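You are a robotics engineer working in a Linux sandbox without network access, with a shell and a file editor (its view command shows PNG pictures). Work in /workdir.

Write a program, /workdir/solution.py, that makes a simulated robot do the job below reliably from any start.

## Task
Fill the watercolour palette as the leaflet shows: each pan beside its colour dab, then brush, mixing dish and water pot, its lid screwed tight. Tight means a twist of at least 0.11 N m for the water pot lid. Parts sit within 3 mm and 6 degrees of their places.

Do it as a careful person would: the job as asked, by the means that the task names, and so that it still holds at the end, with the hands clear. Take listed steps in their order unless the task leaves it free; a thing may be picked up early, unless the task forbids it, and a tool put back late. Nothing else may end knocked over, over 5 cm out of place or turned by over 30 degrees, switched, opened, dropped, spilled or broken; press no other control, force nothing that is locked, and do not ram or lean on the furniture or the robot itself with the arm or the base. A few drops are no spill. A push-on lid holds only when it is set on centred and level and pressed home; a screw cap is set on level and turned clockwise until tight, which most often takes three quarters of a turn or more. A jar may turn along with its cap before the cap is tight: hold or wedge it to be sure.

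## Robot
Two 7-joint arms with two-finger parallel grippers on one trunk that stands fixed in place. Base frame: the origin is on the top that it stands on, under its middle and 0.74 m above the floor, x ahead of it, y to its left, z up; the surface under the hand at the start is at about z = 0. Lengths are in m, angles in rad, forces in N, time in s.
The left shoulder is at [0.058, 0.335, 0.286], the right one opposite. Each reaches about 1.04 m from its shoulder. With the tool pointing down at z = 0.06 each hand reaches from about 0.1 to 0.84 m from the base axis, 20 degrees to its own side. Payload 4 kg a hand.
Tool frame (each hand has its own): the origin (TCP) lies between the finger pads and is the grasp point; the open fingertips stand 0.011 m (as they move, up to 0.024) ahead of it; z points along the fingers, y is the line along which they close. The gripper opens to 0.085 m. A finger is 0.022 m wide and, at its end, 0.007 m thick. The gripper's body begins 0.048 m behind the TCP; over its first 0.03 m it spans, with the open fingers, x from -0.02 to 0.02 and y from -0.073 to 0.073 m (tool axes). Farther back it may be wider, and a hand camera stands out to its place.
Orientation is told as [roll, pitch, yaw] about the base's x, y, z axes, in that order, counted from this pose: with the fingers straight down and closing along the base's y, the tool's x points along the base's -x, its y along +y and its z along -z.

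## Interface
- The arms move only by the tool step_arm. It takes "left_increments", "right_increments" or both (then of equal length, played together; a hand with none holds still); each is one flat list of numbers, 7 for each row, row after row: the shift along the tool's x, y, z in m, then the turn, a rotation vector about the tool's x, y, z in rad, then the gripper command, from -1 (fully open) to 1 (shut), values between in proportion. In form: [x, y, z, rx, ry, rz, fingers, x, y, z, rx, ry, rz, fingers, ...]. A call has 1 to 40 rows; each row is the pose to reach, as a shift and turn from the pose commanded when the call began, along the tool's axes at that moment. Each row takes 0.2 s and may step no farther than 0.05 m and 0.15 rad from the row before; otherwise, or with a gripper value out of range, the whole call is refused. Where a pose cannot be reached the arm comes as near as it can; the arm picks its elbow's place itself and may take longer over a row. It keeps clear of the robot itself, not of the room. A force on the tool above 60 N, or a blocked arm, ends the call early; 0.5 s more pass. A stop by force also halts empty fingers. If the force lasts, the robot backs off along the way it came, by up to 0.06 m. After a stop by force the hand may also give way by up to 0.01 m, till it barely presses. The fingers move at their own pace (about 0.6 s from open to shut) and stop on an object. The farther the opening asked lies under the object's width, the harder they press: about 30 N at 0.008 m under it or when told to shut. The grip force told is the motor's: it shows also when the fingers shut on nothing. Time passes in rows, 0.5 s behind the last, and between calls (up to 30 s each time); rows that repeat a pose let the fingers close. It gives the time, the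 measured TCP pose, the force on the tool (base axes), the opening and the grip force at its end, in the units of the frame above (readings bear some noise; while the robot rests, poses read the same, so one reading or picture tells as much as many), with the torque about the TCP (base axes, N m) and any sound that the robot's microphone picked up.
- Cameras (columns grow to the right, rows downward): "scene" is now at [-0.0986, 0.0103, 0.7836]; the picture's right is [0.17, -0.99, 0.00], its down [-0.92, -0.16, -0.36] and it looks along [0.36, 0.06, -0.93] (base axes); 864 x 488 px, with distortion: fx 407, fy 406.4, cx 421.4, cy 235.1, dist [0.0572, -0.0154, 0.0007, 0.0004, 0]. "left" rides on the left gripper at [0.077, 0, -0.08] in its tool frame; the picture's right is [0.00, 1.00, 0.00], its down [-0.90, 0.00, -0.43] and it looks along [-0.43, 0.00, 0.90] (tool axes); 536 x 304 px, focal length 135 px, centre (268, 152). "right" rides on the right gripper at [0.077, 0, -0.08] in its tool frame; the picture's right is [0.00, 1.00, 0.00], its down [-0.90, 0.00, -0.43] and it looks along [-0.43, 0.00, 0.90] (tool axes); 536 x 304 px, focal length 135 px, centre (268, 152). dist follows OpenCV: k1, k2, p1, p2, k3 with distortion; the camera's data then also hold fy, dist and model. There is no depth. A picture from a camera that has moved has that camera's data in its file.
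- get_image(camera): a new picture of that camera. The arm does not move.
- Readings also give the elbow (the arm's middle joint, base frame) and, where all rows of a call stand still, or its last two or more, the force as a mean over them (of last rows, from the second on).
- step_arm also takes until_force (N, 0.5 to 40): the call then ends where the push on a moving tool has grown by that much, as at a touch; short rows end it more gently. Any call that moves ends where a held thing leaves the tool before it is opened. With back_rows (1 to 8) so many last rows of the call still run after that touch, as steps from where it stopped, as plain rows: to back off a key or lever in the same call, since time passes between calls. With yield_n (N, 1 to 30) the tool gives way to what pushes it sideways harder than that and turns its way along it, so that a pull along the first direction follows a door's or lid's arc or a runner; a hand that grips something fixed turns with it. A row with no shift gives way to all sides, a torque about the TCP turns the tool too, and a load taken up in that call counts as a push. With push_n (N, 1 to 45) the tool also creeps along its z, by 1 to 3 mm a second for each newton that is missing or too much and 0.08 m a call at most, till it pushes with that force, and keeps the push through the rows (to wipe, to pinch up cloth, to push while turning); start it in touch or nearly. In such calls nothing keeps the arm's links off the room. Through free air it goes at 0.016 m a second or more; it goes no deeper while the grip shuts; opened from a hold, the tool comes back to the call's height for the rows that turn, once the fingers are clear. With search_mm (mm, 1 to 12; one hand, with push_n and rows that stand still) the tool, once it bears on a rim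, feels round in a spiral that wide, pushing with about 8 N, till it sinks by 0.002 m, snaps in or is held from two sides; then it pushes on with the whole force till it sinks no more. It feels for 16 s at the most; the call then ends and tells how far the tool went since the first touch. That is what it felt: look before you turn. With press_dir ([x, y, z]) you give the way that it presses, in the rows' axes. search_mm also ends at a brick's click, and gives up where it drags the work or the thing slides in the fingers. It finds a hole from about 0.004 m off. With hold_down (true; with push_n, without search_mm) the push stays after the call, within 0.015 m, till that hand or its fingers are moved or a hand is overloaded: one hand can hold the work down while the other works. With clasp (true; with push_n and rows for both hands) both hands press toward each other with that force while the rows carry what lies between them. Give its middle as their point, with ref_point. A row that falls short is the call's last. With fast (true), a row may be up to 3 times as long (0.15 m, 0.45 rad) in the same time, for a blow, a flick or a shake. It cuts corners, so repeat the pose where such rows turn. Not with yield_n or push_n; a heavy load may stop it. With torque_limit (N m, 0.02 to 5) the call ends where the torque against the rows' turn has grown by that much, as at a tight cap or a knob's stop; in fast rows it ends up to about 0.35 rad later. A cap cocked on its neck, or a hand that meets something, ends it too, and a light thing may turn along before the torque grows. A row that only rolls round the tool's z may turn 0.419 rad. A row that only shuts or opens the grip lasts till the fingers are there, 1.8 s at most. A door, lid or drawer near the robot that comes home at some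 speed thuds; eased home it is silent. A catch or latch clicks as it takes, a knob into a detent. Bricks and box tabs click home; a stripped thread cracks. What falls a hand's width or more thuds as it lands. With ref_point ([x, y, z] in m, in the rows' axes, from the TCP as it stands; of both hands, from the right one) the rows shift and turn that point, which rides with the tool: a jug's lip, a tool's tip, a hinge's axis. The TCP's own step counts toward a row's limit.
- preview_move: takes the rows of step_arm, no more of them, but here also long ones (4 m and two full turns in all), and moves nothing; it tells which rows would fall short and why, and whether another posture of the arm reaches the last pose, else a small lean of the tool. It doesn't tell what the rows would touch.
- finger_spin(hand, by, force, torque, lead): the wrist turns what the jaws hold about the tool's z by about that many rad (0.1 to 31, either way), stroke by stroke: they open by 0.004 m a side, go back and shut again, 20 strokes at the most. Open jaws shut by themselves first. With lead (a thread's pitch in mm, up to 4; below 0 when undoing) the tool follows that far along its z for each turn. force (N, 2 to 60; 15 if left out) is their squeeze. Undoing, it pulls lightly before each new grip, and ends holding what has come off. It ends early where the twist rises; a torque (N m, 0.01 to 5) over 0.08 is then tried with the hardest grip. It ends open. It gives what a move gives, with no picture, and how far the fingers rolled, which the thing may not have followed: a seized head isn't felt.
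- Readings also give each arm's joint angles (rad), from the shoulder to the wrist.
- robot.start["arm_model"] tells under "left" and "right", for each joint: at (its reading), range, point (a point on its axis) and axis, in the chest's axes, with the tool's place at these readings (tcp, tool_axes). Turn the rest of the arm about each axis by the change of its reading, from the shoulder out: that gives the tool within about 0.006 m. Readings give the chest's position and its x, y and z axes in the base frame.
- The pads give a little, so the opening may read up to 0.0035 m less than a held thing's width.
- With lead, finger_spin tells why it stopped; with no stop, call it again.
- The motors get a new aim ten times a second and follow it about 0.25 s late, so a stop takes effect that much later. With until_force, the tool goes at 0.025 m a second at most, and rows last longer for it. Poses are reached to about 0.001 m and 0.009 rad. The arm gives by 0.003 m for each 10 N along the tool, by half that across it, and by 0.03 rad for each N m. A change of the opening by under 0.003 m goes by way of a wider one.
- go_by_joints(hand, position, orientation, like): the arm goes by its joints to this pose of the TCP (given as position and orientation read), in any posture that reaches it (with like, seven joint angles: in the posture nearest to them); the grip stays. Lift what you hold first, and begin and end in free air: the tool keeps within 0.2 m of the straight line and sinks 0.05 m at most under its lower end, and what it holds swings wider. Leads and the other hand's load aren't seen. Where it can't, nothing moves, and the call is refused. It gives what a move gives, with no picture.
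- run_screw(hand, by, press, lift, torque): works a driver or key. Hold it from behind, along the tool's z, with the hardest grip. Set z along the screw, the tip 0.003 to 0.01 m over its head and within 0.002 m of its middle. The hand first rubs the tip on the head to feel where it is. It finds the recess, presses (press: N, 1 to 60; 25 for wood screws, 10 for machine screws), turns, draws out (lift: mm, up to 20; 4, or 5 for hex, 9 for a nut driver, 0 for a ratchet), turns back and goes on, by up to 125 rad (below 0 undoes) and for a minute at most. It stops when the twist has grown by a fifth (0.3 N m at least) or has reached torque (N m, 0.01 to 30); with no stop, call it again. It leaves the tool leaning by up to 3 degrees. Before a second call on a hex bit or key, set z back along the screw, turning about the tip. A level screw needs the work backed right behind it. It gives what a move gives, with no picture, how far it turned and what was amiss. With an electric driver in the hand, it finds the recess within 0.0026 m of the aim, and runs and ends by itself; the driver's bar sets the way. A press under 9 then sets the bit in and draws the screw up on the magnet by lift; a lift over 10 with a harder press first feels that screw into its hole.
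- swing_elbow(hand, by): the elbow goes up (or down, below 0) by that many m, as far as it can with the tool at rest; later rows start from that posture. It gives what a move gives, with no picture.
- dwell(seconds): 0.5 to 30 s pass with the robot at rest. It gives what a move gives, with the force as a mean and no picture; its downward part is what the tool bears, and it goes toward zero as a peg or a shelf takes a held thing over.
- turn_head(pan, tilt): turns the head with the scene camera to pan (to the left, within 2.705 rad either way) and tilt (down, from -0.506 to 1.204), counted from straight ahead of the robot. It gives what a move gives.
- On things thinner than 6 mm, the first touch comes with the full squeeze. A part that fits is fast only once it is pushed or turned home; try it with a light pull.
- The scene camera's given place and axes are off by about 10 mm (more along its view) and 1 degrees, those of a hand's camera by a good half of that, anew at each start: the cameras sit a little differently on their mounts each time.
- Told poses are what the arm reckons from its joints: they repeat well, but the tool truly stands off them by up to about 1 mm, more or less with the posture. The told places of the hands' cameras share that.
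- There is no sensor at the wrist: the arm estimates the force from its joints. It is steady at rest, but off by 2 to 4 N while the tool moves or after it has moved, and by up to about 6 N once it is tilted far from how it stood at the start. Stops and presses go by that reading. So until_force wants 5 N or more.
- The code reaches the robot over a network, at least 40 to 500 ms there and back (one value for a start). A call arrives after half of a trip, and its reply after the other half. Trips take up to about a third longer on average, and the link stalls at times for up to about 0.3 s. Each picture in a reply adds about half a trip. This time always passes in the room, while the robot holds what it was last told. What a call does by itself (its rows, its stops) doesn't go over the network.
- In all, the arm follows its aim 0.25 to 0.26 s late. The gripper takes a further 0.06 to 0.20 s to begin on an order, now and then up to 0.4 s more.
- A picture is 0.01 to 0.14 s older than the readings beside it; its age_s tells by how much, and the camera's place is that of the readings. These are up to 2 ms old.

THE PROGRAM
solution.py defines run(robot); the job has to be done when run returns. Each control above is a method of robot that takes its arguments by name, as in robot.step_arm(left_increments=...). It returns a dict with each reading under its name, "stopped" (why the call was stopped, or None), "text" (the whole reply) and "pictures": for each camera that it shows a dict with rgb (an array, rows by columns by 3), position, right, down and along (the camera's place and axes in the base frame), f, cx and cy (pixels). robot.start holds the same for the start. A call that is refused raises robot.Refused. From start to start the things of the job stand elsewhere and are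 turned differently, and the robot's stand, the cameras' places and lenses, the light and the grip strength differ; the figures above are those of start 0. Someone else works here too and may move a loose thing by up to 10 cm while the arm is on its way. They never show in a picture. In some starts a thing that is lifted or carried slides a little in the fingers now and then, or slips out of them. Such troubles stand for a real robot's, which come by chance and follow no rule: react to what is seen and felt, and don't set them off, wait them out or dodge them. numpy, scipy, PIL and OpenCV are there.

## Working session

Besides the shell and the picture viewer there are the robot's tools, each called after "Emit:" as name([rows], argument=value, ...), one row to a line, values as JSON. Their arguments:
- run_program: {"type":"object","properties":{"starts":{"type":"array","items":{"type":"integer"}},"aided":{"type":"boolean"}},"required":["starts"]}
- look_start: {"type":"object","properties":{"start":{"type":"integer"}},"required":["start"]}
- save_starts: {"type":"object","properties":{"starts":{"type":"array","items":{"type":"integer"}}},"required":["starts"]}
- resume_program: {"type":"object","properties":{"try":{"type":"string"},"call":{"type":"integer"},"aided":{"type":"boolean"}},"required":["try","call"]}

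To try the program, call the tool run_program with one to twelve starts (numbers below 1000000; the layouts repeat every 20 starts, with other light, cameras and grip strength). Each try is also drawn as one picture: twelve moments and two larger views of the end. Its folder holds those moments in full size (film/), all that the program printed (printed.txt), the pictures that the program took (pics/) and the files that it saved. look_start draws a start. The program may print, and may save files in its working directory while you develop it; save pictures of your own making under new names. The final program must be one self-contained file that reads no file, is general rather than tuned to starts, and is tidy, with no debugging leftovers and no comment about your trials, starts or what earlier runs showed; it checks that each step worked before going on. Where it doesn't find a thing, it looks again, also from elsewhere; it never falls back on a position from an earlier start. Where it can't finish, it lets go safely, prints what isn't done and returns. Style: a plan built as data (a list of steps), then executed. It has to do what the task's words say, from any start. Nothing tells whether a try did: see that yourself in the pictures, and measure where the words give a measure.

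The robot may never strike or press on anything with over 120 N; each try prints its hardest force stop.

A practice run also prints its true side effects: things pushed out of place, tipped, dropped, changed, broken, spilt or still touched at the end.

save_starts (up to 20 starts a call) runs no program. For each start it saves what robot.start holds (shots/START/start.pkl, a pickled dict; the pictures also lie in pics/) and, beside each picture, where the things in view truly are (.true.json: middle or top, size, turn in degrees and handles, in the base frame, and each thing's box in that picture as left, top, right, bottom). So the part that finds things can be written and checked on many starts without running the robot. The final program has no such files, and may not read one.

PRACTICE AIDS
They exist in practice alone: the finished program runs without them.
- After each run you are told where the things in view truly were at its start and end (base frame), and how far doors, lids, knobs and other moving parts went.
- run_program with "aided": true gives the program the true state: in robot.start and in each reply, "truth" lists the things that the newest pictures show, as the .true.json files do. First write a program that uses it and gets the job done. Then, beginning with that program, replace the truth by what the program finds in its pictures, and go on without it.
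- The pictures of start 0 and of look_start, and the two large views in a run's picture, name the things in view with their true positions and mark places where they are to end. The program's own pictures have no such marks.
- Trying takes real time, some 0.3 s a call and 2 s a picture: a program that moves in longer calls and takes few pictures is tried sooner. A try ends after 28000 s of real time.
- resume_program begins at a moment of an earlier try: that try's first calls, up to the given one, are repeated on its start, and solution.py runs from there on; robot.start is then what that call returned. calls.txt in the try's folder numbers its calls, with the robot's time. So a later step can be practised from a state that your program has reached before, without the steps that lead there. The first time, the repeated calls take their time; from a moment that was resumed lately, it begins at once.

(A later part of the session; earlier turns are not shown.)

```bash
cd /workdir && cat dev/p6*.py dev/p7*.py
```

```text
# ---------------------------------------------------------------- the arms

DOWN = frame(turn=np.diag([-1.0, 1.0, -1.0]))
UPPER_ARM, FOREARM, HAND = 0.4208, 0.3143, 0.3095
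FULL_OPENING = 0.085
TOUCH = 6.5
TRAVEL_HEIGHT = 0.08
HOME_POSTURE = [-1.07, 0.1, 0.0, 1.89, 0.0, 1.16, 1.6]


class Setback(Exception):
    """An attempt did not go as planned."""


class Arm:
    def __init__(self, robot, name, side):
        self.robot, self.name, self.side = robot, name, side
        self.shoulder = np.array([0.06, 0.33 * side, 0.286])
        self.home = flat(0.22, 0.62 * side, 0.27, np.radians(150) * side) @ DOWN
        self.camera = Camera()
        self.opening = FULL_OPENING
        self.spoilt = []
        self.read(robot.start)
        self.aim = self.pose

    def read(self, reply):
        turn = Rotation.from_euler("xyz", reply[self.name + "_orientation"]).as_matrix()
        self.pose = frame(reply[self.name + "_position"], turn) @ DOWN
        self.gap = reply[self.name + "_finger_gap"]
        self.elbow = np.array(reply[self.name + "_elbow"])
        self.joints = np.array(reply[self.name + "_joint angles"])

    def solids(self, whole):
        """The arm's column, and if asked its moving links too."""
        chain = [self.shoulder * (1, 1, 0), self.shoulder]
        if whole:
            chain += [self.elbow, *apply(self.pose, [(0, 0, -HAND), (0.02, 0, -0.01)])]
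        return [rod(a, b, radius) for a, b, radius in zip(chain, chain[1:], (0.05, 0.065, 0.06, 0.08))]

    def to_wrist(self, pose):
        return pose[:3, 3] - HAND * pose[:3, 2] - self.shoulder

    def bearing(self, pose):
        x, y, _ = self.to_wrist(pose)
        return np.arctan2(y, x)

    def twist(self, pose):
        """The hand's turn from the middle of the last joint's range."""
        return wrap(yaw_of(pose @ DOWN) - self.bearing(pose) - np.pi)

    def present_twist(self):
        by_joint = -self.side * self.joints[6]
        return by_joint + wrap(self.twist(self.aim) - by_joint)

    def strain(self, pose):
        """How awkward a tool pose is for this arm; infinite where it is out of reach."""
        wrist = self.to_wrist(pose)
        reach, twist = np.linalg.norm(wrist), abs(self.twist(pose))
        if not (0.256 < np.hypot(*wrist[:2]) and reach < 0.715 and twist < 2.45 and abs(self.bearing(pose)) < 2.3):
            return np.inf
        if np.hypot(*(wrist + (0, 2 * self.shoulder[1], 0))[:2]) < 0.19:
            return np.inf
        slope = np.arcsin(wrist[2] / reach) - np.arccos(
            (reach ** 2 + FOREARM ** 2 - UPPER_ARM ** 2) / (2 * reach * FOREARM))
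        forearm = np.r_[unit(wrist[:2]) * np.cos(slope), np.sin(slope)]
        if forearm @ pose[:3, 2] < np.cos(1.9):
            return np.inf
        failures = sum(steps_between(pose, other, 0.035) < 1.5 for other in self.spoilt)
        return 10 * max(0, 0.3 - reach, reach - 0.62) + 0.6 * max(0, twist - 1.6) + failures

    def effort(self, start, goal):
        """A measure of the way between two poses."""
        return (np.linalg.norm(goal[:3, 3] - start[:3, 3]) + 0.2 * abs(self.twist(goal) - self.twist(start))
                + 0.2 * np.linalg.norm(goal[:3, 2] - start[:3, 2]))

    def swing(self, start, goal, stride):
        """Poses from start to goal that keep the wrist off the shoulder and off its stop."""
        ends = []
        for pose, twist in ((start, self.present_twist()), (goal, self.twist(goal))):
            lean = turn_of(pose @ DOWN @ flat(0, 0, 0, -yaw_of(pose @ DOWN)))
            ends.append(np.r_[pose[:3, 3], lean, twist])
        least = min(0.29, *(np.hypot(*self.to_wrist(pose)[:2]) for pose in (start, goal)))
        poses = []
        for state in np.linspace(*ends, 160)[1:]:
            pose = frame(state[:3], state[3:6])
            out = self.to_wrist(pose @ DOWN)[:2]
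            pose[:2, 3] += unit(out) * max(0, least - np.hypot(*out))
            poses.append(pose @ flat(0, 0, 0, state[6] + np.pi + self.bearing(pose @ DOWN)) @ DOWN)
        lengths = np.cumsum([steps_between(a, b, stride) for a, b in zip([start] + poses, poses)])
        marks = np.linspace(0, lengths[-1], int(lengths[-1] * 1.15) + 2)[1:-1]
        return [poses[i] for i in np.searchsorted(lengths, marks)] + [goal]

    def rows(self, poses, stride):
        rows, last = [], self.aim
        for pose in poses:
            count = max(1, int(np.ceil(steps_between(last, pose, stride))))
            for share in np.arange(1, count + 1) / count:
                step = inverse(self.aim) @ blend(last, pose, share)
                rows.append([*step[:3, 3], *turn_of(step), 1 - 2 * self.opening / FULL_OPENING])
            last = pose
        return rows

    def follow(self, poses, stride=0.045, **options):
        """Move through the poses; gives why the move was stopped, or None."""
        poses = list(poses)
        while poses:
            count = min(len(poses), 18)
            while count > 1 and len(self.rows(poses[:count], stride)) > 20:
                count -= 1
            batch, poses = poses[:count], poses[count:]
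            numbers = [float(x) for row in self.rows(batch, stride) for x in row]
            reply = self.robot.step_arm(**{self.name + "_increments": numbers}, **options)
            self.read(reply)
            if reply["stopped"] or steps_between(self.pose, batch[-1], 0.008) > 0.5:
                self.aim = self.pose
                return reply["stopped"] or "the hand fell short"
            self.aim = blend(batch[-1], self.pose, 0.3)
        return None

    def move(self, *poses, stride=0.045):
        stopped = self.follow(poses, stride)
        if stopped:
            raise Setback(stopped)

    def feel(self, pose):
        """Move gently to a pose or to the first touch; tells whether something was touched."""
        return bool(self.follow([pose], until_force=TOUCH))

    def set_opening(self, opening):
        self.opening = float(np.clip(opening, 0, FULL_OPENING))
        self.follow([self.aim] * 3)

    def travel(self, goal, room, opening=None, load=None):
        """Go up, across and down to a pose, as low as is clear; load: points of a held part."""
        stride = 0.04 if load is None else 0.03
        routes = []
        for height in TRAVEL_HEIGHT + np.array([0, 0.012, 0.025, 0.04, 0.07, 0.1, 0.15, 0.2, 0.26]):
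            start, end = (raised(pose, max(0, height - pose[2, 3])) for pose in (self.aim, goal))
            route = [start, *self.swing(start, end, stride)]
            gap = min(min(room.hand_gaps(pose, max(self.gap, opening or 0)).min(),
                          1 if load is None else room.gaps(apply(pose, load)).min()) for pose in route)
            routes.append((gap - 0.05 * height, route))
            if gap >= 0.012:
                break
        _, route = max(routes, key=lambda route: route[0])
        try:
            if opening is not None:
                if route[0][2, 3] > self.aim[2, 3] + 0.015:
                    self.move(route[0], stride=stride)
                self.opening = opening
            self.move(*route, goal, goal)
        except Setback:
            self.spoilt.append(goal)
            raise

    def untangle(self):
        """Take the posture at home that leaves all joints room to turn."""
        if self.joints[1] < 0 or abs(self.joints - HOME_POSTURE).max() > 1.2:
            with contextlib.suppress(self.robot.Refused):
                self.read(self.robot.go_by_joints(hand=self.name, position=self.home[:3, 3].tolist(),
                                                  orientation=[0, 0, float(yaw_of(self.home @ DOWN))],
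                                                  like=HOME_POSTURE))
                self.aim = self.pose

    def look(self):
        picture = self.robot.get_image(camera=self.name)["pictures"][self.name]
        return View(picture, self.camera, self.pose, self.gap)

    def spin(self, by, **options):
        """Turn what lies between the fingers; gives how far they rolled and why they stopped."""
        reply = self.robot.finger_spin(hand=self.name, by=by, **options)
        self.read(reply)
        self.aim, self.opening = self.pose, min(self.gap, FULL_OPENING)
        return abs(reply["fingers rolled"]), reply["stopped"] or ""


def steps_between(a, b, stride):
    """How many rows it takes from one pose to another."""
    turn = np.arccos(np.clip((np.sum(a[:3, :3] * b[:3, :3]) - 1) / 2, -1, 1))
    return max(np.linalg.norm(b[:3, 3] - a[:3, 3]) / stride, turn / 0.135)


# ---------------------------------------------------------------- choosing grips and views

STEEPEST = np.cos(np.radians(63))
PICK_PLAYS = (0.014, 0.009, 0.005)
RELEASE_PLAYS = (0.006, 0.0035)
LOOK_OPENING = 0.05

# Places in the tool's frame that its camera sees past the fingers.
IN_SIGHT = np.array([(0.02, 0, 0), (0.11, 0, 0), (0.05, 0.07, 0), (0.05, -0.07, 0), (0.09, 0.06, 0), (0.09, -0.06, 0)])
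CLOSE = np.concatenate([IN_SIGHT + UP * z for z in (0.06, 0.08, 0.11, 0.16)])
FAR = np.concatenate([IN_SIGHT + UP * z for z in (0.14, 0.2)])


@dataclass(eq=False)
class Grip:
    """The tool's pose in a part's frame."""
    tool: np.ndarray
    width: float
    cost: float


@dataclass(eq=False)
class Stance:
    """A tool pose at which a part is taken or left, with the fingers' opening there."""
    tool: np.ndarray
    opening: float
    cost: float


@dataclass(eq=False)
class Transfer:
    arm: Arm
    grip: Grip
    pick: Stance
    place: Stance
    cost: float
    final: bool


@functools.lru_cache(None)
def grips_of(kind):
    """All ways to grip a kind of part, the surest first."""
    patch = lattice(np.linspace(-1, 1, 13) * kind.patch[0], [0], np.linspace(-1, 1, 17) * kind.patch[1])
    grips = []
    for yaw in np.radians(range(0, 360 // kind.symmetry, 90)):
        side = flat(*kind.grip_at, yaw)
        width = 2 * abs(side[:3, 1] @ kind.half)
        for pitch, shift, depth in itertools.product(np.radians(range(-165, 181, 15)), np.arange(-3, 4) * 0.003,
                                                     0.004 - 0.0015 * np.arange(8)):
            tips = frame(turn=(0, pitch, 0)) @ DOWN @ frame((shift, 0, depth))
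            x, _, z = apply(inverse(tips), patch).T
            covered = (abs(x) < 0.0111) & (z < 0)
            if width < 0.05 and covered.mean() > 0.2:
                cost = (1.5 * (1 - covered.mean()) + 1.2 * abs(pitch)
                        + 60 * abs(patch[covered, 0].mean()) + 20 * abs(shift))
                grips.append(Grip(side @ tips @ frame((0, 0, -fingertip(width))), width, cost))
    return sorted(grips, key=lambda grip: grip.cost)


def drawn_back(tool, by):
    """The tool moved up between the planes of its fingers."""
    return frame(by * unit(UP - tool[2, 1] * tool[:3, 1])) @ tool


def best_stance(arm, room, tools, width, plays, start, limit=np.inf):
    """The easiest of these tool poses that is clear and costs less than the limit, or None."""
    tools = [tool for tool in tools if -tool[2, 2] > STEEPEST]
    costs = [arm.strain(tool) + 1.5 * (1 + tool[2, 2]) + 0.6 * np.tanh(arm.effort(start, tool)) for tool in tools]
    best = None
    for index in np.argsort(costs):
        tool = tools[index]
        for rank, play in enumerate(plays):
            cost = costs[index] + 0.35 * rank
            if cost >= limit:
                break
            gaps = room.hand_gaps(tool, width + play, width)
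            cost += 0.7 * room.crowding(gaps)
            if gaps.min() > 0 and cost < limit and all(
                    room.hand_gaps(drawn_back(tool, by), width + play).min() > 0 for by in (0.015, 0.05)):
                best, limit = Stance(tool, width + play, cost), cost
    return best


def plan_transfer(rooms, grips, poses, goals, final):
    """The best way to take a part from one of its equal poses to one of the goals, or None."""
    best, limit = None, np.inf
    for grip in grips:
        picks, places = (np.array(some) @ grip.tool for some in (poses, goals))
        if max(picks[:, 2, 2].min(), places[:, 2, 2].min()) > -STEEPEST:
            continue
        for arm, room in rooms.items():
            pick = best_stance(arm, room, picks, grip.width, PICK_PLAYS, arm.aim, limit - grip.cost)
            place = pick and best_stance(arm, room, places, grip.width, RELEASE_PLAYS, pick.tool,
                                         limit - grip.cost - pick.cost)
            if place:
                limit = grip.cost + pick.cost + place.cost
                best = Transfer(arm, grip, pick, place, limit, final)
        if grip.cost > limit or (best and grip.cost > best.grip.cost + 1):
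            break
    return best


def eye_of(tool):
    return apply(tool, CAMERA_IN_TOOL[:3, 3])


def vantage(arm, room, point, offsets, wish):
    """A tool pose that has the point in sight at one of the offsets; wish(tool, ray) adds to its cost."""
    leans = [(0, 0, 0), *ring(0.35, 0, 4), *ring(0.75, 0, 4)]
    options = []
    for yaw, lean in itertools.product(yaw_of(arm.aim @ DOWN) + np.radians(range(0, 360, 30)), leans):
        turned = flat(*point, yaw) @ frame(turn=lean) @ DOWN
        for offset in offsets:
            tool = frame(apply(turned, np.negative(offset)), turned[:3, :3])
            sight = eye_of(tool) - point
            if 0.6 < unit(sight)[2] < 0.975:
                cost = arm.strain(tool) + 0.6 * np.linalg.norm(lean) + 8 * np.linalg.norm(sight)
                if cost < np.inf:
                    options.append((cost + arm.effort(arm.aim, tool) + wish(tool, unit(sight)), tool))
    for _, tool in sorted(options, key=lambda option: option[0]):
        gaps = room.hand_gaps(tool, LOOK_OPENING)
        if gaps.min() > 0.015 and not room.crowding(gaps) and not room.hides(eye_of(tool), point, 0.03):
            return tool
    raise Setback("there is no room to look from")
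```

```bash
cd /workdir && cat dev/p8*.py
```

```text
# ---------------------------------------------------------------- keeping track of things

POST = [Solid(frame(), (0.064, 0.064, 0.03), True, 0.02),
        Solid(frame((0.005, 0, 0)), (0.07, 0.03, 0.1), berth=0.02),
        rod(np.zeros(3), np.array([-0.09, 0, 0.5]), 0.035)]
TABLE = Solid(frame((0, 0, -0.5)), (2, 2, 0.501))
LIKELY = 5.5
LOOKOUTS = np.r_[lattice([0.08], [0.47, 0.2, -0.2, -0.47], [0]), lattice([0.27, 0.5], [0.4, -0.2, -0.5], [0]),
                 lattice([0.2, 0.42], [0.1], [0])]


class Bench:
    """What is known about the things on the table, and the ways to find out more."""

    def __init__(self, robot):
        self.robot = robot
        self.arms = [Arm(robot, "left", 1), Arm(robot, "right", -1)]
        self.head = Camera()
        self.palette = None
        self.boards, self.fixtures = [], []
        self.loose, self.placed = {}, set()
        self.refuted = []
        self.tight = False

    def place_of(self, name):
        return self.palette @ PLACES[name]

    def poses(self):
        return {**{name: guess.pose for name, guess in self.loose.items()},
                **{name: self.place_of(name) for name in self.placed}}

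    def ground(self, point):
        """The height of the palette, board or table under a point."""
        for pose, corners in [(self.palette, TRAY), *((board, BOARD) for board in self.boards)]:
            local = (point[:2] - pose[:2, 3]) @ pose[:2, :2]
            if min(*(corners[0, :2] - local), *(local - corners[2, :2])) > 0.004:
                return corners[0, 2]
        return 0.0

    def possible(self, kind, pose):
        """Whether a part could lie at this pose."""
        floor = FLOOR if self.ground(pose[:3, 3]) == FLOOR else 0
        return (-0.004 < kind.bottom(levelled(pose)) - floor < 0.04
                and Room(POST + self.fixtures).distances(pose[None, :3, 3]).min() > -0.003)

    def sits(self, found):
        """Whether a measured part is in its place."""
        kind = KINDS[found.name]
        off = inverse(self.place_of(found.name)) @ found.pose
        turn = 0 if kind.round else abs(wrap(yaw_of(off) * kind.symmetry)) / kind.symmetry
        proud = apply(off, kind.corners * (1, 1, 0))[:, 2].max()
        return (np.hypot(*off[:2, 3]) < 0.0024 and proud < 0.0025 and turn < 0.1 and tilt_of(off) < 0.2
                and (kind is not LID or self.tight))

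    def room(self, arm=None, without=None, boards=True):
        """Everything that an arm has to keep clear of."""
        solids = [TABLE, *POST, *self.fixtures]
        solids += [] if self.palette is None else palette_solids(self.palette)
        solids += [s for board in self.boards if boards for s in board_solids(board)]
        solids += [s for other in self.arms for s in other.solids(other is not arm)]
        solids += [s for name, pose in self.poses().items() if name != without for s in part_solids(name, pose)]
        return Room(solids)

    def park(self, *arms):
        for arm in arms:
            if steps_between(arm.aim, arm.home, 0.02) > 1:
                arm.travel(arm.home, self.room(arm), LOOK_OPENING)
                arm.untangle()

    def use(self, arm):
        self.park(*(other for other in self.arms if other is not arm))
        self.arm = arm

    def nearest_arm(self, point):
        def cost(arm):
            distance = np.linalg.norm(point[:2] - arm.shoulder[:2])
            return max(0, 0.3 - distance, 3 * (distance - 0.52)) + 0.1 * (arm is not self.arm)

        return min(self.arms, key=cost)

    def look_from(self, tool, opening=LOOK_OPENING):
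        self.arm.travel(tool, self.room(self.arm), opening)
        return self.arm.look()

    def look_at(self, point, offsets, wish=lambda tool, ray: 0):
        return self.look_from(vantage(self.arm, self.room(self.arm), point, offsets, wish))

    def overview(self, pan=0.0, tilt=1.15):
        self.park(*self.arms)
        self.robot.turn_head(pan=pan, tilt=tilt)
        return View(self.robot.get_image(camera="scene")["pictures"]["scene"], self.head)

    def survey(self):
        """Find the palette, calibrate all cameras on it and list what lies around it."""
        view = self.sight_palette()
        fit_camera(self.head, [(view, trace_dabs(view, self.palette))], self.palette, True)
        self.note_fixtures(view)
        for arm in reversed(self.arms):
            self.calibrate(arm)
        view = self.overview()
        rough = spot_palette(view, self.palette[:2, 3], 0.03)
        if rough is not None and apart(rough, self.palette) < 0.025:
            fit_camera(self.head, [(view, trace_dabs(view, rough))], self.palette, True)
        self.head.colours = self.arm.camera.colours
        self.note_fixtures(view)
        self.take_stock(view, LIKELY)

    def sight_palette(self):
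        for pan in (0.0, 0.5, -0.5):
            view = self.overview(pan)
            palette = spot_palette(view)
            if palette is not None and len(trace_dabs(view, palette)) >= 3:
                self.palette = palette
                return view
        raise Setback("the palette is not to be seen")

    def note_fixtures(self, view):
        leaflet = find_leaflet(view, self.palette)
        self.boards = find_boards(view)
        self.fixtures = [Solid(frame(point), (0.016, 0.016, 0.05), True, 0.015) for point in find_clutter(view)]
        self.fixtures += [] if leaflet is None else leaflet_solids(leaflet)

    def calibrate(self, arm):
        """Learn a hand camera's mount from views of the dabs with the hand turned all ways."""
        self.use(arm)
        sightings = []
        twists = arm.side * np.array([-2.0, -1.0, 0.0, 1.0, 2.0, 1.5, 0.5, -0.5, -1.5])
        for twist, spot in zip(twists, itertools.cycle((0, 2, 0, 3, 0))):
            try:
                view = self.look_at(apply(self.palette, UP * FLOOR), CLOSE[spot::len(IN_SIGHT)][1:],
                                    lambda tool, ray: 3 * abs(arm.twist(tool) - twist))
            except Setback:
                continue
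            rough = spot_palette(view, self.palette[:2, 3], 0.12)
            dabs = {} if rough is None else trace_dabs(view, rough)
            if len(dabs) < 3:
                continue
            if fit_mount(sightings + [(view, dabs)], rough)[2] > 0.6:
                sightings = []
            sightings.append((view, dabs))
            arm.camera.mount, self.palette, _ = fit_mount(sightings, rough)
            sightings = [(view, trace_dabs(view, self.palette) or dabs) for view, dabs in sightings]
            if len(sightings) == 5:
                self.palette = fit_camera(arm.camera, sightings, self.palette)
                return
        raise Setback(f"the {arm.name} camera's views of the palette do not agree")

    def track_palette(self, view):
        """Update the palette's pose from a view; tells whether it was seen."""
        palette = fit_palette(view, self.palette)
        if palette is None:
            rough = spot_palette(view, self.palette[:2, 3], 0.13)
            palette = None if rough is None else fit_palette(view, rough)
        if palette is not None:
            self.palette = palette
        return palette is not None

    def doubt(self, guess):
        """What speaks against a guess beyond its looks."""
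        kind = KINDS[guess.name]
        colour = kind.face(guess.pose).colour or guess.name
        misses = sum((KINDS[miss.name].face(miss.pose).colour or miss.name) == colour
                     and apart(miss.pose, guess.pose) < 0.015 for miss in self.refuted)
        like_a_cell = colour in ("white", "grey") and self.ground(guess.pose[:3, 3]) == FLOOR
        return 2.5 * misses + 1.2 * (colour == "white") + 3 * like_a_cell

    def take_stock(self, view, limit):
        """Note the likely places of the parts that are unaccounted for."""
        room, guesses = self.room(None if view.camera is self.head else self.arm), []
        for name in [name for name in KINDS if name not in self.poses()]:
            some = [guess for guess in guess_poses(view, name, self.ground) if guess.cost + self.doubt(guess) < limit
                    and not room.hides(view.pose[:3, 3], guess.pose[:3, 3] + UP * 0.005, 0.03)]
            for guess in some[:4]:
                pose, matched = fit_part([view], name, guess.pose, spread(0.003, 0.001, 0.03, 0.2), 2)
                odd = view.camera is not self.head and KINDS[name].face(pose).rimmed and paint_in([view], pose) != name
                guesses.append(Guess(name, pose, guess.cost + self.doubt(guess) + 5 * (1 - matched) + 2 * odd))
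        for guess in sorted(guesses, key=lambda g: g.cost):
            taken = any(apart(guess.pose, pose) < 0.017 for pose in self.poses().values())
            if guess.name not in self.loose and guess.cost + 4 * taken < limit:
                self.loose[guess.name] = guess

    def search(self, name):
        """Look for a part, with the head and then with the hands."""
        def views():
            view = self.overview()
            self.note_fixtures(view)
            yield view
            for point in LOOKOUTS:
                self.use(self.nearest_arm(point))
                with contextlib.suppress(Setback):
                    yield self.look_at(point, FAR)

        seen = []
        for view in views():
            seen.append(view)
            self.take_stock(view, LIKELY)
            if name in self.loose:
                return
        for limit, view in itertools.product((7, 8.5, 11), seen):
            self.take_stock(view, limit)
            if name in self.loose:
                return
        self.refuted.clear()
        raise Setback("it is not to be seen")

    def measure(self, name, stance=None, first=False):
        """Measure a loose part in two close views, the first or the last from a given stance."""
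        known, arm = self.loose[name], self.arm
        point, axis = known.pose[:3, 3], known.pose[:3, 2]
        on_edge = abs(axis[2]) < 0.7
        axis = axis * np.sign(axis @ (eye_of(arm.aim) - point if on_edge else UP))

        def from_front(tool, ray):
            return 10 * max(0, (0.45 if on_edge else 0.7) - axis @ ray)

        def from_aside(tool, ray):
            alike = ray @ unit(eye_of(stance.tool) - point)
            return from_front(tool, -ray if on_edge else ray) + arm.effort(tool, stance.tool) + 30 * max(0, alike - 0.85)

        stance = stance or Stance(vantage(arm, self.room(arm), point, CLOSE, from_front), LOOK_OPENING, 0)
        looks = [lambda: self.look_at(point, CLOSE, from_aside), lambda: self.look_from(stance.tool, stance.opening)]
        views = [look() for look in (looks[::-1] if first else looks)]
        if apart(known.pose, self.palette) < 0.16:
            self.track_palette(max(views, key=lambda view: len(trace_dabs(view, self.palette))))
        self.revise(views, known)
        self.note_neighbours(views, name, point)
        if name not in self.poses():
            self.refuted.append(known)
            for view in views:
                self.take_stock(view, LIKELY)
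            raise Setback("it is not where it was thought to be")

    def revise(self, views, known):
        """Put what close views show in the place of a guess."""
        found = measure_part(views, known, self.ground, self.possible)
        if self.loose.get(known.name) is known:
            del self.loose[known.name]
        if found and found.name in PAINTS:
            if PAN.face(found.pose).colour:
                found.pose = paint_side(views, found.pose)
            else:
                found.name = paint_in(views, found.pose)
        if found is None or found.name in self.placed:
            return
        if self.sits(found):
            self.loose.pop(found.name, None)
            self.placed.add(found.name)
        else:
            self.loose[found.name] = settle(views, found, self.ground)

    def note_neighbours(self, views, name, point):
        for other in [other for other in KINDS if other not in self.placed | {name}]:
            known = self.loose.get(other)
            if known and np.linalg.norm(known.pose[:3, 3] - point) < 0.07:
                if all(in_sight(view, other, known.pose) for view in views):
                    self.revise(views, known)
                if any(g.cost < 4 for view in views for g in guess_poses(view, other, self.ground, point, 0.08)):
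                    self.loose.setdefault(other, known)
            else:
                for guess in guess_poses(views[-1], other, self.ground, point, 0.07)[:1]:
                    if guess.cost < 2.5 and not KINDS[other].face(guess.pose).colour:
                        self.revise(views, guess)

    def free_spots(self, name, near, arm):
        """Level, free spots for a part, those near a point and handy for an arm first."""
        radius = np.hypot(*KINDS[name].half[:2]) + 0.01
        spots = lattice(np.arange(0.14, 0.46, 0.015), np.arange(-0.36, 0.36, 0.015), [0])
        space = self.room(self.arm, name, boards=False).distances(spots + UP * 0.01)[1:].min(0)
        for board in self.boards:
            beyond = (abs(apply(inverse(board), spots)) - BOARD[0])[:, :2].max(1)
            spots[beyond < 0, 2] = BOARD_TOP
            space = np.minimum(space, abs(beyond))
        reach = np.linalg.norm(spots[:, :2] - arm.shoulder[:2], axis=1)
        costs = (np.linalg.norm(spots - near, axis=1) - 8 * np.minimum(space, radius + 0.025)
                 + 5 * np.maximum(abs(reach - 0.43) - 0.13, 0) + 5 * np.maximum(0.19 - np.hypot(*spots.T[:2]), 0))
        chosen = []
        for index in np.argsort(costs):
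            if space[index] > min(radius, 0.04) and all(np.linalg.norm(spots[index] - c) > 0.08 for c in chosen):
                chosen.append(spots[index])
        return chosen
```

```bash
cd /workdir && cat dev/p9*.py dev/dbg.py dev/rs.py dev/odd.sh dev/build.sh
```

```text
# ---------------------------------------------------------------- the job

HOVER = 0.045
SQUEEZE = 0.007
DRAWN_IN = 0.0008
VAGUE = 20
LID_PITCH = 0.0022
LID_TRAVEL = 0.0033
LID_TORQUE = 0.25
LEAST_THREAD = 3.5
ATTEMPTS = 12

# The middle pan of each three goes in first: the brush's cradles leave room to grip it only by its sides.
PLAN = [
    ("survey",),
    *(("put", name) for name in ("orange", "yellow", "red", "purple", "pink", "blue",
                                 "green", "teal", "ochre", "grey", "brown", "black")),
    ("inspect", *PAINTS),
    ("put", "brush"),
    ("put", "dish"),
    ("put", "pot"),
    ("put", "lid"),
    ("inspect", *PAINTS, "brush", "dish", "lid"),
    ("withdraw",),
]


@dataclass(eq=False)
class Load:
    """A part in the fingers, with its pose in the tool's frame."""
    name: str
    pose: np.ndarray
    width: float


class Job(Bench):
    """The steps of the plan."""

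    def __init__(self, robot):
        super().__init__(robot)
        self.load = None
        self.staged = set()
        self.threaded = 0

    def put(self, name):
        """Bring a part to its place, by way of a free spot where no single grip will do."""
        for _ in range(4):
            if name not in self.placed:
                self.transfer(name)
        if name not in self.placed:
            raise Setback("it does not sit in its place")
        for arm in self.arms:
            arm.spoilt.clear()

    def inspect(self, *names):
        """Look the parts over from two sides, and put back any that is out of its place."""
        self.use(self.nearest_arm(self.palette[:3, 3]))
        point = np.mean([self.place_of(name)[:3, 3] for name in names], 0)
        views = [self.look_at(point, CLOSE[len(IN_SIGHT):],
                              lambda tool, ray: 4 * np.linalg.norm(ray - (0, side, 0.92)) + 2 * tilt_of(tool @ DOWN))
                 for side in (0.4, -0.4)]
        if not self.track_palette(views[-1]):
            self.sight_palette()
            raise Setback("the palette has moved")
        for name in [name for name in names if name in self.placed]:
            self.placed.remove(name)
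            expected = Guess(name, self.place_of(name), 0)
            self.revise(views, expected)
            if name not in self.poses():
                self.loose[name] = expected
        for name in names:
            self.put(name)

    def withdraw(self):
        self.park(*self.arms)

    def recover(self):
        """Get the hand free and empty after a setback."""
        arm = self.arm
        if arm.aim[2, 3] < TRAVEL_HEIGHT:
            arm.follow([drawn_back(arm.aim, 0.035)])
        if self.load and self.holding():
            self.set_aside()
        elif self.load:
            name, point = self.load.name, (arm.aim @ self.load.pose)[:3, 3]
            self.loose[name] = Guess(name, flat(*point[:2], self.ground(point) + KINDS[name].half[2]), VAGUE)
            self.load = None
        if arm.joints[1] < 0:
            self.park(arm)

    def plan(self, name):
        """The best transfer of a loose part: to its place, or else to a free spot."""
        kind, pose = KINDS[name], self.loose[name].pose
        rooms = {arm: self.room(arm, name) for arm in self.arms}
        poses, places = kind.equals(pose), kind.equals(self.place_of(name))
        fitting = [grip for grip in grips_of(kind) if kind is not LID or np.allclose(grip.tool[:2, 2:], 0)]
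        direct = plan_transfer(rooms, fitting, poses, places, True) if tilt_of(pose) < TIPPED else None
        if direct and direct.grip.cost < 1.7 and direct.cost < 3:
            return direct
        ideal = plan_transfer(rooms, fitting, [raised(place, 0.04) for place in places], places, True)
        if direct and (name in self.staged or ideal is None):
            return direct
        if ideal is None:
            raise Setback("there is no room for the fingers at its place")
        rest = frame(turn=ON_SIDE if tilt_of(pose) > 2.2 else UPRIGHT)
        for spot in self.free_spots(name, pose[:3, 3], ideal.arm)[:5]:
            transfer = plan_transfer(rooms, grips_of(kind), poses, resting(kind, spot, rest), False)
            if transfer:
                return transfer
        if direct is None:
            raise Setback("there is no room to grip it")
        return direct

    def transfer(self, name):
        if name not in self.loose:
            self.search(name)
        transfer = self.approach(name)
        if transfer is None:
            return
        if name == "lid" and self.tight:
            return self.reseat_pot()
        self.grasp(name, transfer)
        if name == "lid" and self.threaded and apart(self.arm.pose, self.place_of(name)) < 0.006:
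            self.screw()
        else:
            self.arm.move(drawn_back(self.arm.aim, 0.025), stride=0.02)
            if not transfer.final:
                return self.set_down(transfer.place)
            if not self.insert(transfer.place):
                return self.set_aside()
        self.measure(name, Stance(self.arm.aim, LOOK_OPENING, 0), first=True)

    def reseat_pot(self):
        """Set the pot in again where its tight lid shows it to be out of its place."""
        self.placed.remove("pot")
        self.loose["pot"] = Guess("pot", self.loose.pop("lid").pose @ inverse(PLACES["lid"]) @ PLACES["pot"], VAGUE)
        self.put("pot")
        self.placed.add("lid")

    def approach(self, name):
        """Measure a part and stand over it; gives the transfer to make, or None if it is in place."""
        for _ in range(3):
            known, transfer = self.loose[name], None
            tipped = tilt_of(known.pose) > TIPPED
            if not tipped and known.cost < VAGUE and apart(known.pose, self.place_of(name)) > 0.002:
                with contextlib.suppress(Setback):
                    transfer = self.plan(name)
            self.use(transfer.arm if transfer else self.nearest_arm(known.pose[:3, 3]))
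            hover = transfer and Stance(drawn_back(transfer.pick.tool, HOVER), transfer.pick.opening + 0.008, 0)
            self.measure(name, hover, first=not hover)
            if name in self.placed:
                return None
            if tilt_of(self.loose[name].pose) > TIPPED:
                if tipped:
                    break
            else:
                transfer = self.plan(name)
                if transfer.arm is self.arm and self.arm.effort(self.arm.aim, transfer.pick.tool) < 0.2:
                    return transfer
        return self.plan(name)

    def holding(self):
        return -0.004 < self.arm.gap - self.load.width < 0.003

    def grasp(self, name, transfer):
        arm, pick = transfer.arm, transfer.pick
        self.use(arm)
        arm.travel(drawn_back(pick.tool, 0.025), self.room(arm, name), pick.opening)
        if arm.feel(pick.tool) and steps_between(arm.pose, pick.tool, 0.002) > 1:
            arm.spoilt.append(pick.tool)
            raise Setback("the fingers met something on the way down")
        arm.set_opening(transfer.grip.width - SQUEEZE)
        x, _, z = (inverse(arm.pose) @ pick.tool @ inverse(transfer.grip.tool))[:3, 3]
        pose = inverse(transfer.grip.tool)
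        self.load = Load(name, frame((x, pose[1, 3], z - DRAWN_IN), pose[:3, :3]), transfer.grip.width)
        if not self.holding():
            self.load = None
            arm.spoilt.append(pick.tool)
            arm.set_opening(pick.opening)
            raise Setback("the fingers did not close on it")
        del self.loose[name]
        self.refuted.clear()

    def carry(self, tool):
        corners = apply(self.load.pose, KINDS[self.load.name].corners)
        self.arm.travel(tool, self.room(self.arm), load=np.r_[corners, along_sides(corners, 3)])
        if not self.holding():
            raise Setback("it slipped out of the fingers")

    def release(self, opening, pose):
        """Let go of the load, which is then taken to lie at the given pose."""
        self.arm.set_opening(opening)
        self.loose[self.load.name] = Guess(self.load.name, pose, 0)
        self.load = None
        self.arm.move(drawn_back(self.arm.aim, HOVER), stride=0.02)

    def set_down(self, place):
        arm, load = self.arm, self.load
        self.carry(raised(place.tool, 0.02))
        self.staged.add(load.name)
        arm.feel(raised(place.tool, -0.009))
        self.release(place.opening + 0.004, arm.pose @ load.pose)

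    def set_aside(self):
        """Put the load on the handiest free spot, to be gripped anew."""
        arm, load = self.arm, self.load
        rests = [frame(), frame(turn=levelled(arm.aim @ load.pose)[:3, :3])]
        for rest, spot in itertools.product(rests, self.free_spots(load.name, arm.aim[:3, 3], arm)):
            tools = [goal @ inverse(load.pose) for goal in resting(KINDS[load.name], spot, rest)]
            place = best_stance(arm, self.room(arm), [raised(tool, 0.003) for tool in tools],
                                load.width, RELEASE_PLAYS, arm.aim)
            if place:
                return self.set_down(place)
        return self.set_down(Stance(raised(arm.aim, 0.03 - arm.aim[2, 3]), load.width + RELEASE_PLAYS[0], 0))

    def insert(self, place):
        """Set the load in its place; gives False, still holding it, if it needs a new grip."""
        arm, load = self.arm, self.load
        seat = inverse(self.palette) @ place.tool @ load.pose
        seat = min(KINDS[load.name].equals(PLACES[load.name]), key=lambda pose: steps_between(pose, seat, 1))
        for _ in range(3):
            self.carry(raised(self.palette @ seat @ inverse(load.pose), 0.025))
            view = arm.look()
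            pose = measure_load(view, load)
            if pose is None:
                return False
            if not self.track_palette(view):
                self.carry(vantage(arm, self.room(arm), self.palette[:3, 3], FAR, lambda tool, ray: 0))
                if not self.track_palette(arm.look()):
                    raise Setback("the palette is not to be seen")
                continue
            tool = self.palette @ seat @ inverse(pose)
            if apart(tool, arm.pose) < 0.006:
                break
        else:
            tool = self.palette @ seat @ inverse(pose)
            self.carry(raised(tool, 0.025))
        if load.name == "lid":
            tool = raised(tool, LID_TRAVEL)
        if not self.lower(tool):
            return False
        if load.name == "lid":
            self.threaded = 0
            self.screw()
        else:
            self.release(place.opening, self.palette @ seat)
        return True

    def lower(self, tool):
        """Lower the load by touch, feeling to the sides if it rests on a rim; tells whether it got down."""
        arm = self.arm
        for shift in ((0, 0), (0.0015, 0), (-0.0015, 0), (0, 0.0015), (0, -0.0015), (0.003, 0), (-0.003, 0)):
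            aim = frame(apply(flat(0, 0, 0, yaw_of(tool @ DOWN)), (*shift, 0))) @ tool
            if arm.feel(raised(aim, 0.011)):
                break
            arm.feel(raised(aim, -0.002))
            if not self.holding():
                raise Setback("it slipped out of the fingers")
            if arm.pose[2, 3] - tool[2, 3] < 0.0017:
                return True
            arm.move(raised(arm.aim, 0.006))
        arm.move(raised(arm.aim, 0.02))
        return False

    def screw(self):
        """Turn the lid on the pot until it is tight, backing it off if it binds early, and let go."""
        arm, self.load = self.arm, None
        self.loose["lid"] = Guess("lid", self.place_of("lid"), 0)
        for _ in range(3):
            rolled, why = arm.spin(12, force=15, torque=LID_TORQUE, lead=1000 * LID_PITCH)
            self.threaded += rolled
            self.tight = "torque asked" in why and self.threaded > LEAST_THREAD
            if self.tight:
                break
            if self.threaded < LEAST_THREAD:
                arm.spin(-self.threaded - 1, force=30)
                self.threaded = 0
        arm.move(drawn_back(arm.aim, HOVER), stride=0.02)


def resting(kind, spot, rest):
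    """Poses of a part that lies on a spot, turned all ways."""
    return [flat(*spot, yaw) @ raised(rest, -kind.bottom(rest)) for yaw in np.radians(range(0, 360, 30))]


def measure_load(view, load):
    """The pose of a held part in the tool's frame; None if it has slid in the fingers.

    One view cannot tell a shift along the tool's x from one along its z, so each gets half the blame.
    """
    pose, matched = fit_part([view], load.name, view.tool @ load.pose,
                             np.array([0.003, 0.0004, 0.0003, 0.02, 0.04, 0.02]), 4, held=True)
    shift = (inverse(view.tool) @ pose - load.pose)[0, 3]
    if matched < 0.35 or abs(shift) > 0.002:
        return None
    return frame((0.55 * shift, 0, 0.55 * shift)) @ load.pose


def run(robot):
    job = Job(robot)
    troubles = (Setback, robot.Refused)
    for index, (action, *things) in enumerate(PLAN):
        for attempt in range(ATTEMPTS):
            try:
                if attempt:
                    job.recover()
                getattr(job, action)(*things)
                break
            except troubles as trouble:
                print(f"{action} {' '.join(things)}: {trouble}")
        else:
            with contextlib.suppress(*troubles):
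                job.recover()
                job.withdraw()
            print("Not done:", "; ".join(" ".join(step) for step in PLAN[index:]))
            return
    print("The palette is filled and the lid is tight.")


# ---- debugging recorder
import pickle as _pk, time as _tm, traceback as _tb
np.set_printoptions(precision=1, suppress=True, linewidth=200)
class _Rec:
    def __init__(s, r):
        s.r = r; s.start = r.start; s.Refused = r.Refused; s.n = 0; s.t = 0; s.truth = []; s.live = not type(r).__name__.startswith('Fake')
        if s.live: s.f = open('shots.pkl', 'wb'); s.dump('start', {}, r.start)
    def dump(s, n, k, o):
        if not s.live: return
        if isinstance(o, dict):
            o = dict(o); o['pictures'] = {c: {**p, 'rgb': int(np.asarray(p['rgb']).astype(np.int64).sum())} for c, p in (o.get('pictures') or {}).items()}
        _pk.dump((n, k, o), s.f); s.f.flush()
    def __getattr__(s, n):
        def call(**k):
            if s.t > 1700: raise RuntimeError('too long')
            try: o = getattr(s.r, n)(**k)
            except s.Refused as e: s.dump(n, k, str(e)); print('   REFUSED', n, e); raise
            s.n += 1; s.dump(n, k, o); s.t = o.get('t', s.t)
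            if n == 'get_image' and o.get('truth'): s.truth = o['truth']['things'] if isinstance(o['truth'], dict) else o['truth']
            snd = [l for l in o['text'].split('\n') if 'sound' in l or 'heard' in l]
            if (o.get('stopped') and 'as was asked' not in o['stopped']) or snd: _p('STOP', o.get('stopped'), snd)
            if n == 'finger_spin': _p('spin', o['fingers rolled'], o[k['hand'] + '_position'])
            for h in ('left', 'right'):
                if h + '_increments' in k and abs(o[h + '_joint angles'][2]) > 1.7: _p('POSTURE', h, o[h + '_joint angles'])
            return o
        return call
def _p(*a): print('  [%d %.0fs]' % (_R.n, _R.t), *a)
def _fmt(p): return '%s y%.0f t%.1f' % (p[:3, 3] * 1000, np.degrees(yaw_of(p)), np.degrees(tilt_of(p)))
def _vs(name, p):
    key = {'brush': 'pocket brush', 'pot': 'square water pot', 'dish': 'mixing dish', 'lid': 'water pot lid'}.get(name, 'paint pan')
    c = [t for t in _R.truth if t['name'] == key]
    if not c: return ''
    t = min(c, key=lambda t: np.linalg.norm(t['centre'] - p[:3, 3]))
    return '| err %s y%.0f true t%s' % ((p[:3, 3] - t['centre']) * 1000, (np.degrees(yaw_of(p)) - t['yaw'] + 45) % 90 - 45, t['tilt'])
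def _after(owner, fn, hook):
    f = owner[fn] if isinstance(owner, dict) else getattr(owner, fn)
    def g(*a, **k):
        t = _tm.process_time(); r = f(*a, **k); hook(r, _tm.process_time() - t, *a); return r
    owner.__setitem__(fn, g) if isinstance(owner, dict) else setattr(owner, fn, g)
_vi = View.__init__
def _vinit(s, *a, **k): _vi(s, *a, **k); s.call = _R.n
View.__init__ = _vinit
def _keep(what, views, name, pose, r):
    _R.dump('#' + what, dict(calls=[v.call for v in views], name=name, pose=pose, result=r, palette=_J.palette, boards=_J.boards, cam=dict(vars(views[0].camera))), None)
_after(globals(), 'measure_part', lambda r, t, v, k, *g: (_keep('measure', v, k.name, k.pose, r and (r.pose, r.cost)), _p('measure', k.name, ('%s c%.2f %s %s' % (_fmt(r.pose), r.cost, KINDS[k.name].face(r.pose).colour or '', _vs(k.name, r.pose))) if r else 'NONE at ' + _fmt(k.pose) + _vs(k.name, k.pose))))
_after(globals(), 'measure_load', lambda r, t, v, l: (_keep('load', [v], l.name, l.pose, r), _p('load', l.name, 'NONE' if r is None else _vs(l.name, v.tool @ r))))
_after(globals(), 'fit_camera', lambda r, t, c, *a: _p('camera', c.mount[:3, 3] * 1000, turn_of(c.mount) * 1000, c.white, 'palette', _fmt(r), [len(d) for _, d in a[0]], 'misfit %.2f' % max(np.median(abs(dab_errors(v, d, r))) for v, d in a[0])))
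_after(Job, 'plan', lambda r, t, j, n: _p('plan %s %s w%.0f lean%.0f/%.0f play%.0f c%.1f/%.1f %s %.1fs' % (n, r.arm.name, r.grip.width * 1000, np.degrees(tilt_of(r.pick.tool @ DOWN)), np.degrees(tilt_of(r.place.tool @ DOWN)), (r.pick.opening - r.grip.width) * 1000, r.grip.cost, r.cost, '' if r.final else 'STAGE', t)))
_SEEN = []
def _stock(r, t, j, v, lim):
    new = [(n, g) for n, g in j.loose.items() if g not in _SEEN and g.cost > .6]; _SEEN.extend(g for n, g in new); _keep('stock', [v], None, None, None)
    _p('stock', lim, ' '.join('%s(%.0f,%.0f)%.1f' % (n, *g.pose[:2, 3] * 1000, g.cost) for n, g in new), 'MISSING', *[n for n in KINDS if n not in j.poses()])
_after(Job, 'take_stock', _stock)
_after(Job, 'lower', lambda r, t, j, tool, *a: _p('lower', r, (j.arm.pose - tool)[:3, 3] * 1000, 'palette', _fmt(j.palette)))
_after(Job, '__init__', lambda r, t, j, *a: globals().__setitem__('_J', j))
ATTEMPTS = 6
_after(globals(), 'fit_part', lambda r, t, v, n, p, s, *a: s[1] == 0.0004 and _p('held', n, (inverse(v[0].tool) @ (r[0] - p))[:3, 3] * 1000, np.degrees(turn_of(inverse(v[0].tool) @ r[0] @ inverse(p) @ v[0].tool)), 'm%.2f' % r[1], 'prior', _vs(n, p)))
_run = run
def run(robot):
    global _R
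    _R = _Rec(robot); t = _tm.time(); c = _tm.process_time()
    try: _run(_R)
    except Exception:
        if not _R.live: raise
        print(_tb.format_exc())
    if _R.live: _R.f.close()
    print((' ' * 128 + '\n') * 24 + 'calls', _R.n, 'sim', _R.t, 'real %.0f cpu %.0f' % (_tm.time() - t, _tm.process_time() - c))
from lg import *
from pc import *
from viz import overlay
np.set_printoptions(precision=1,suppress=True,linewidth=200)
KEY={'brush':'pocket brush','pot':'square water pot','dish':'mixing dish','lid':'water pot lid'}
class Run:
    def __init__(s,r):
        s.name=r; s.C=[]; s.R=[]
        for n,k,o in load(r):
            if n[0]=='#': s.R.append(dict(k,what=n[1:],at=len(s.C)-1))
            elif isinstance(o,dict): s.C.append((n,k,{**s.C[-1][2],**o} if n=='get_image' else o))
        s.cam={}
        for k in s.R:
            c=s.C[k['calls'][0]][1]['camera']; s.cam.setdefault(c,Camera(**k['cam']))
        s.shots=[i for i,c in enumerate(s.C) if c[0]=='get_image']
    def view(s,i):
        n,k,o=s.C[i]; c=k['camera']; cam=s.cam.get(c,Camera())
        if c=='scene': return View(o['pictures'][c],cam)
        return View(o['pictures'][c],cam,s.tool(i,c),o[c+'_finger_gap'])
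    def tool(s,i,c):
        o=s.C[i][2]; return frame(o[c+'_position'],Rotation.from_euler('xyz',o[c+'_orientation']).as_matrix())@DOWN
    def truth(s,i):
        t=s.C[i][2].get('truth') or []; return t['things'] if isinstance(t,dict) else t
    def near(s,i,name,p):
        c=[t for t in s.truth(i) if t['name']==KEY.get(name,'paint pan')]
        return min(c,key=lambda t:np.linalg.norm(t['centre']-p[:3,3])) if c else None
    def rec(s,at,what=None,name=None): return [k for k in s.R if k['at']==at and what in (None,k['what']) and name in (None,k['name'])][0]
    def bench(s,k):
        class R: start=s.C[k['at']][2]; Refused=KeyError
        j=Job(R); j.palette=k['palette']; j.boards=k['boards']; j.head=s.cam['scene']
        j.note_fixtures(s.view([r for r in s.R if r['what']=='stock'][0]['calls'][0]))
        for a in j.arms: a.camera=s.cam.get(a.name,a.camera)
        c=s.C[k['calls'][0]][1]['camera']; j.arm=j.arms[c=='right']
        return j
    def moves(s,a,b):
        for i in range(a,b+1):
            n,k,o=s.C[i]; h=k.get('hand') or k.get('camera') or ('left' if 'left_increments' in k else 'right')
            if h=='scene' or n=='get_image': continue
            print(i,h,np.array(o[h+'_position'])*1000,np.degrees(o[h+'_orientation']).round(),np.round(o[h+'_joint angles'],1),'g%.1f'%(o[h+'_finger_gap']*1000),np.round(o[h+'_force']),(o['stopped'] or '')[:40],*[v for q,v in o.items() if 'out of reach' in q])
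def fmt(p): return '%s y%.0f t%.1f'%(p[:3,3]*1000,np.degrees(yaw_of(p)),np.degrees(tilt_of(p)))
#!/bin/sh
for d in /workdir/runs/$1_*; do echo "== $(basename $d)"; grep -E "^[a-zA-Z]|STOP|NONE|REFUSED|POSTURE|lower False|spin|File|Error" $d/printed.txt | sed 's/; the commanded pose is now the measured one//; s/it is not where it was thought to be/gone/' | cut -c1-${2:-130} | uniq -c | sed 's/^ *1 //' | head -${3:-14}; done
#!/bin/sh
cd /workdir/dev; cat p[0-9]*.py > sol.py; cp sol.py ../solution.py
[ "$1" = dbg ] && cat dbg.py >> ../solution.py
python3 -m py_compile ../solution.py; wc -l ../solution.py
```

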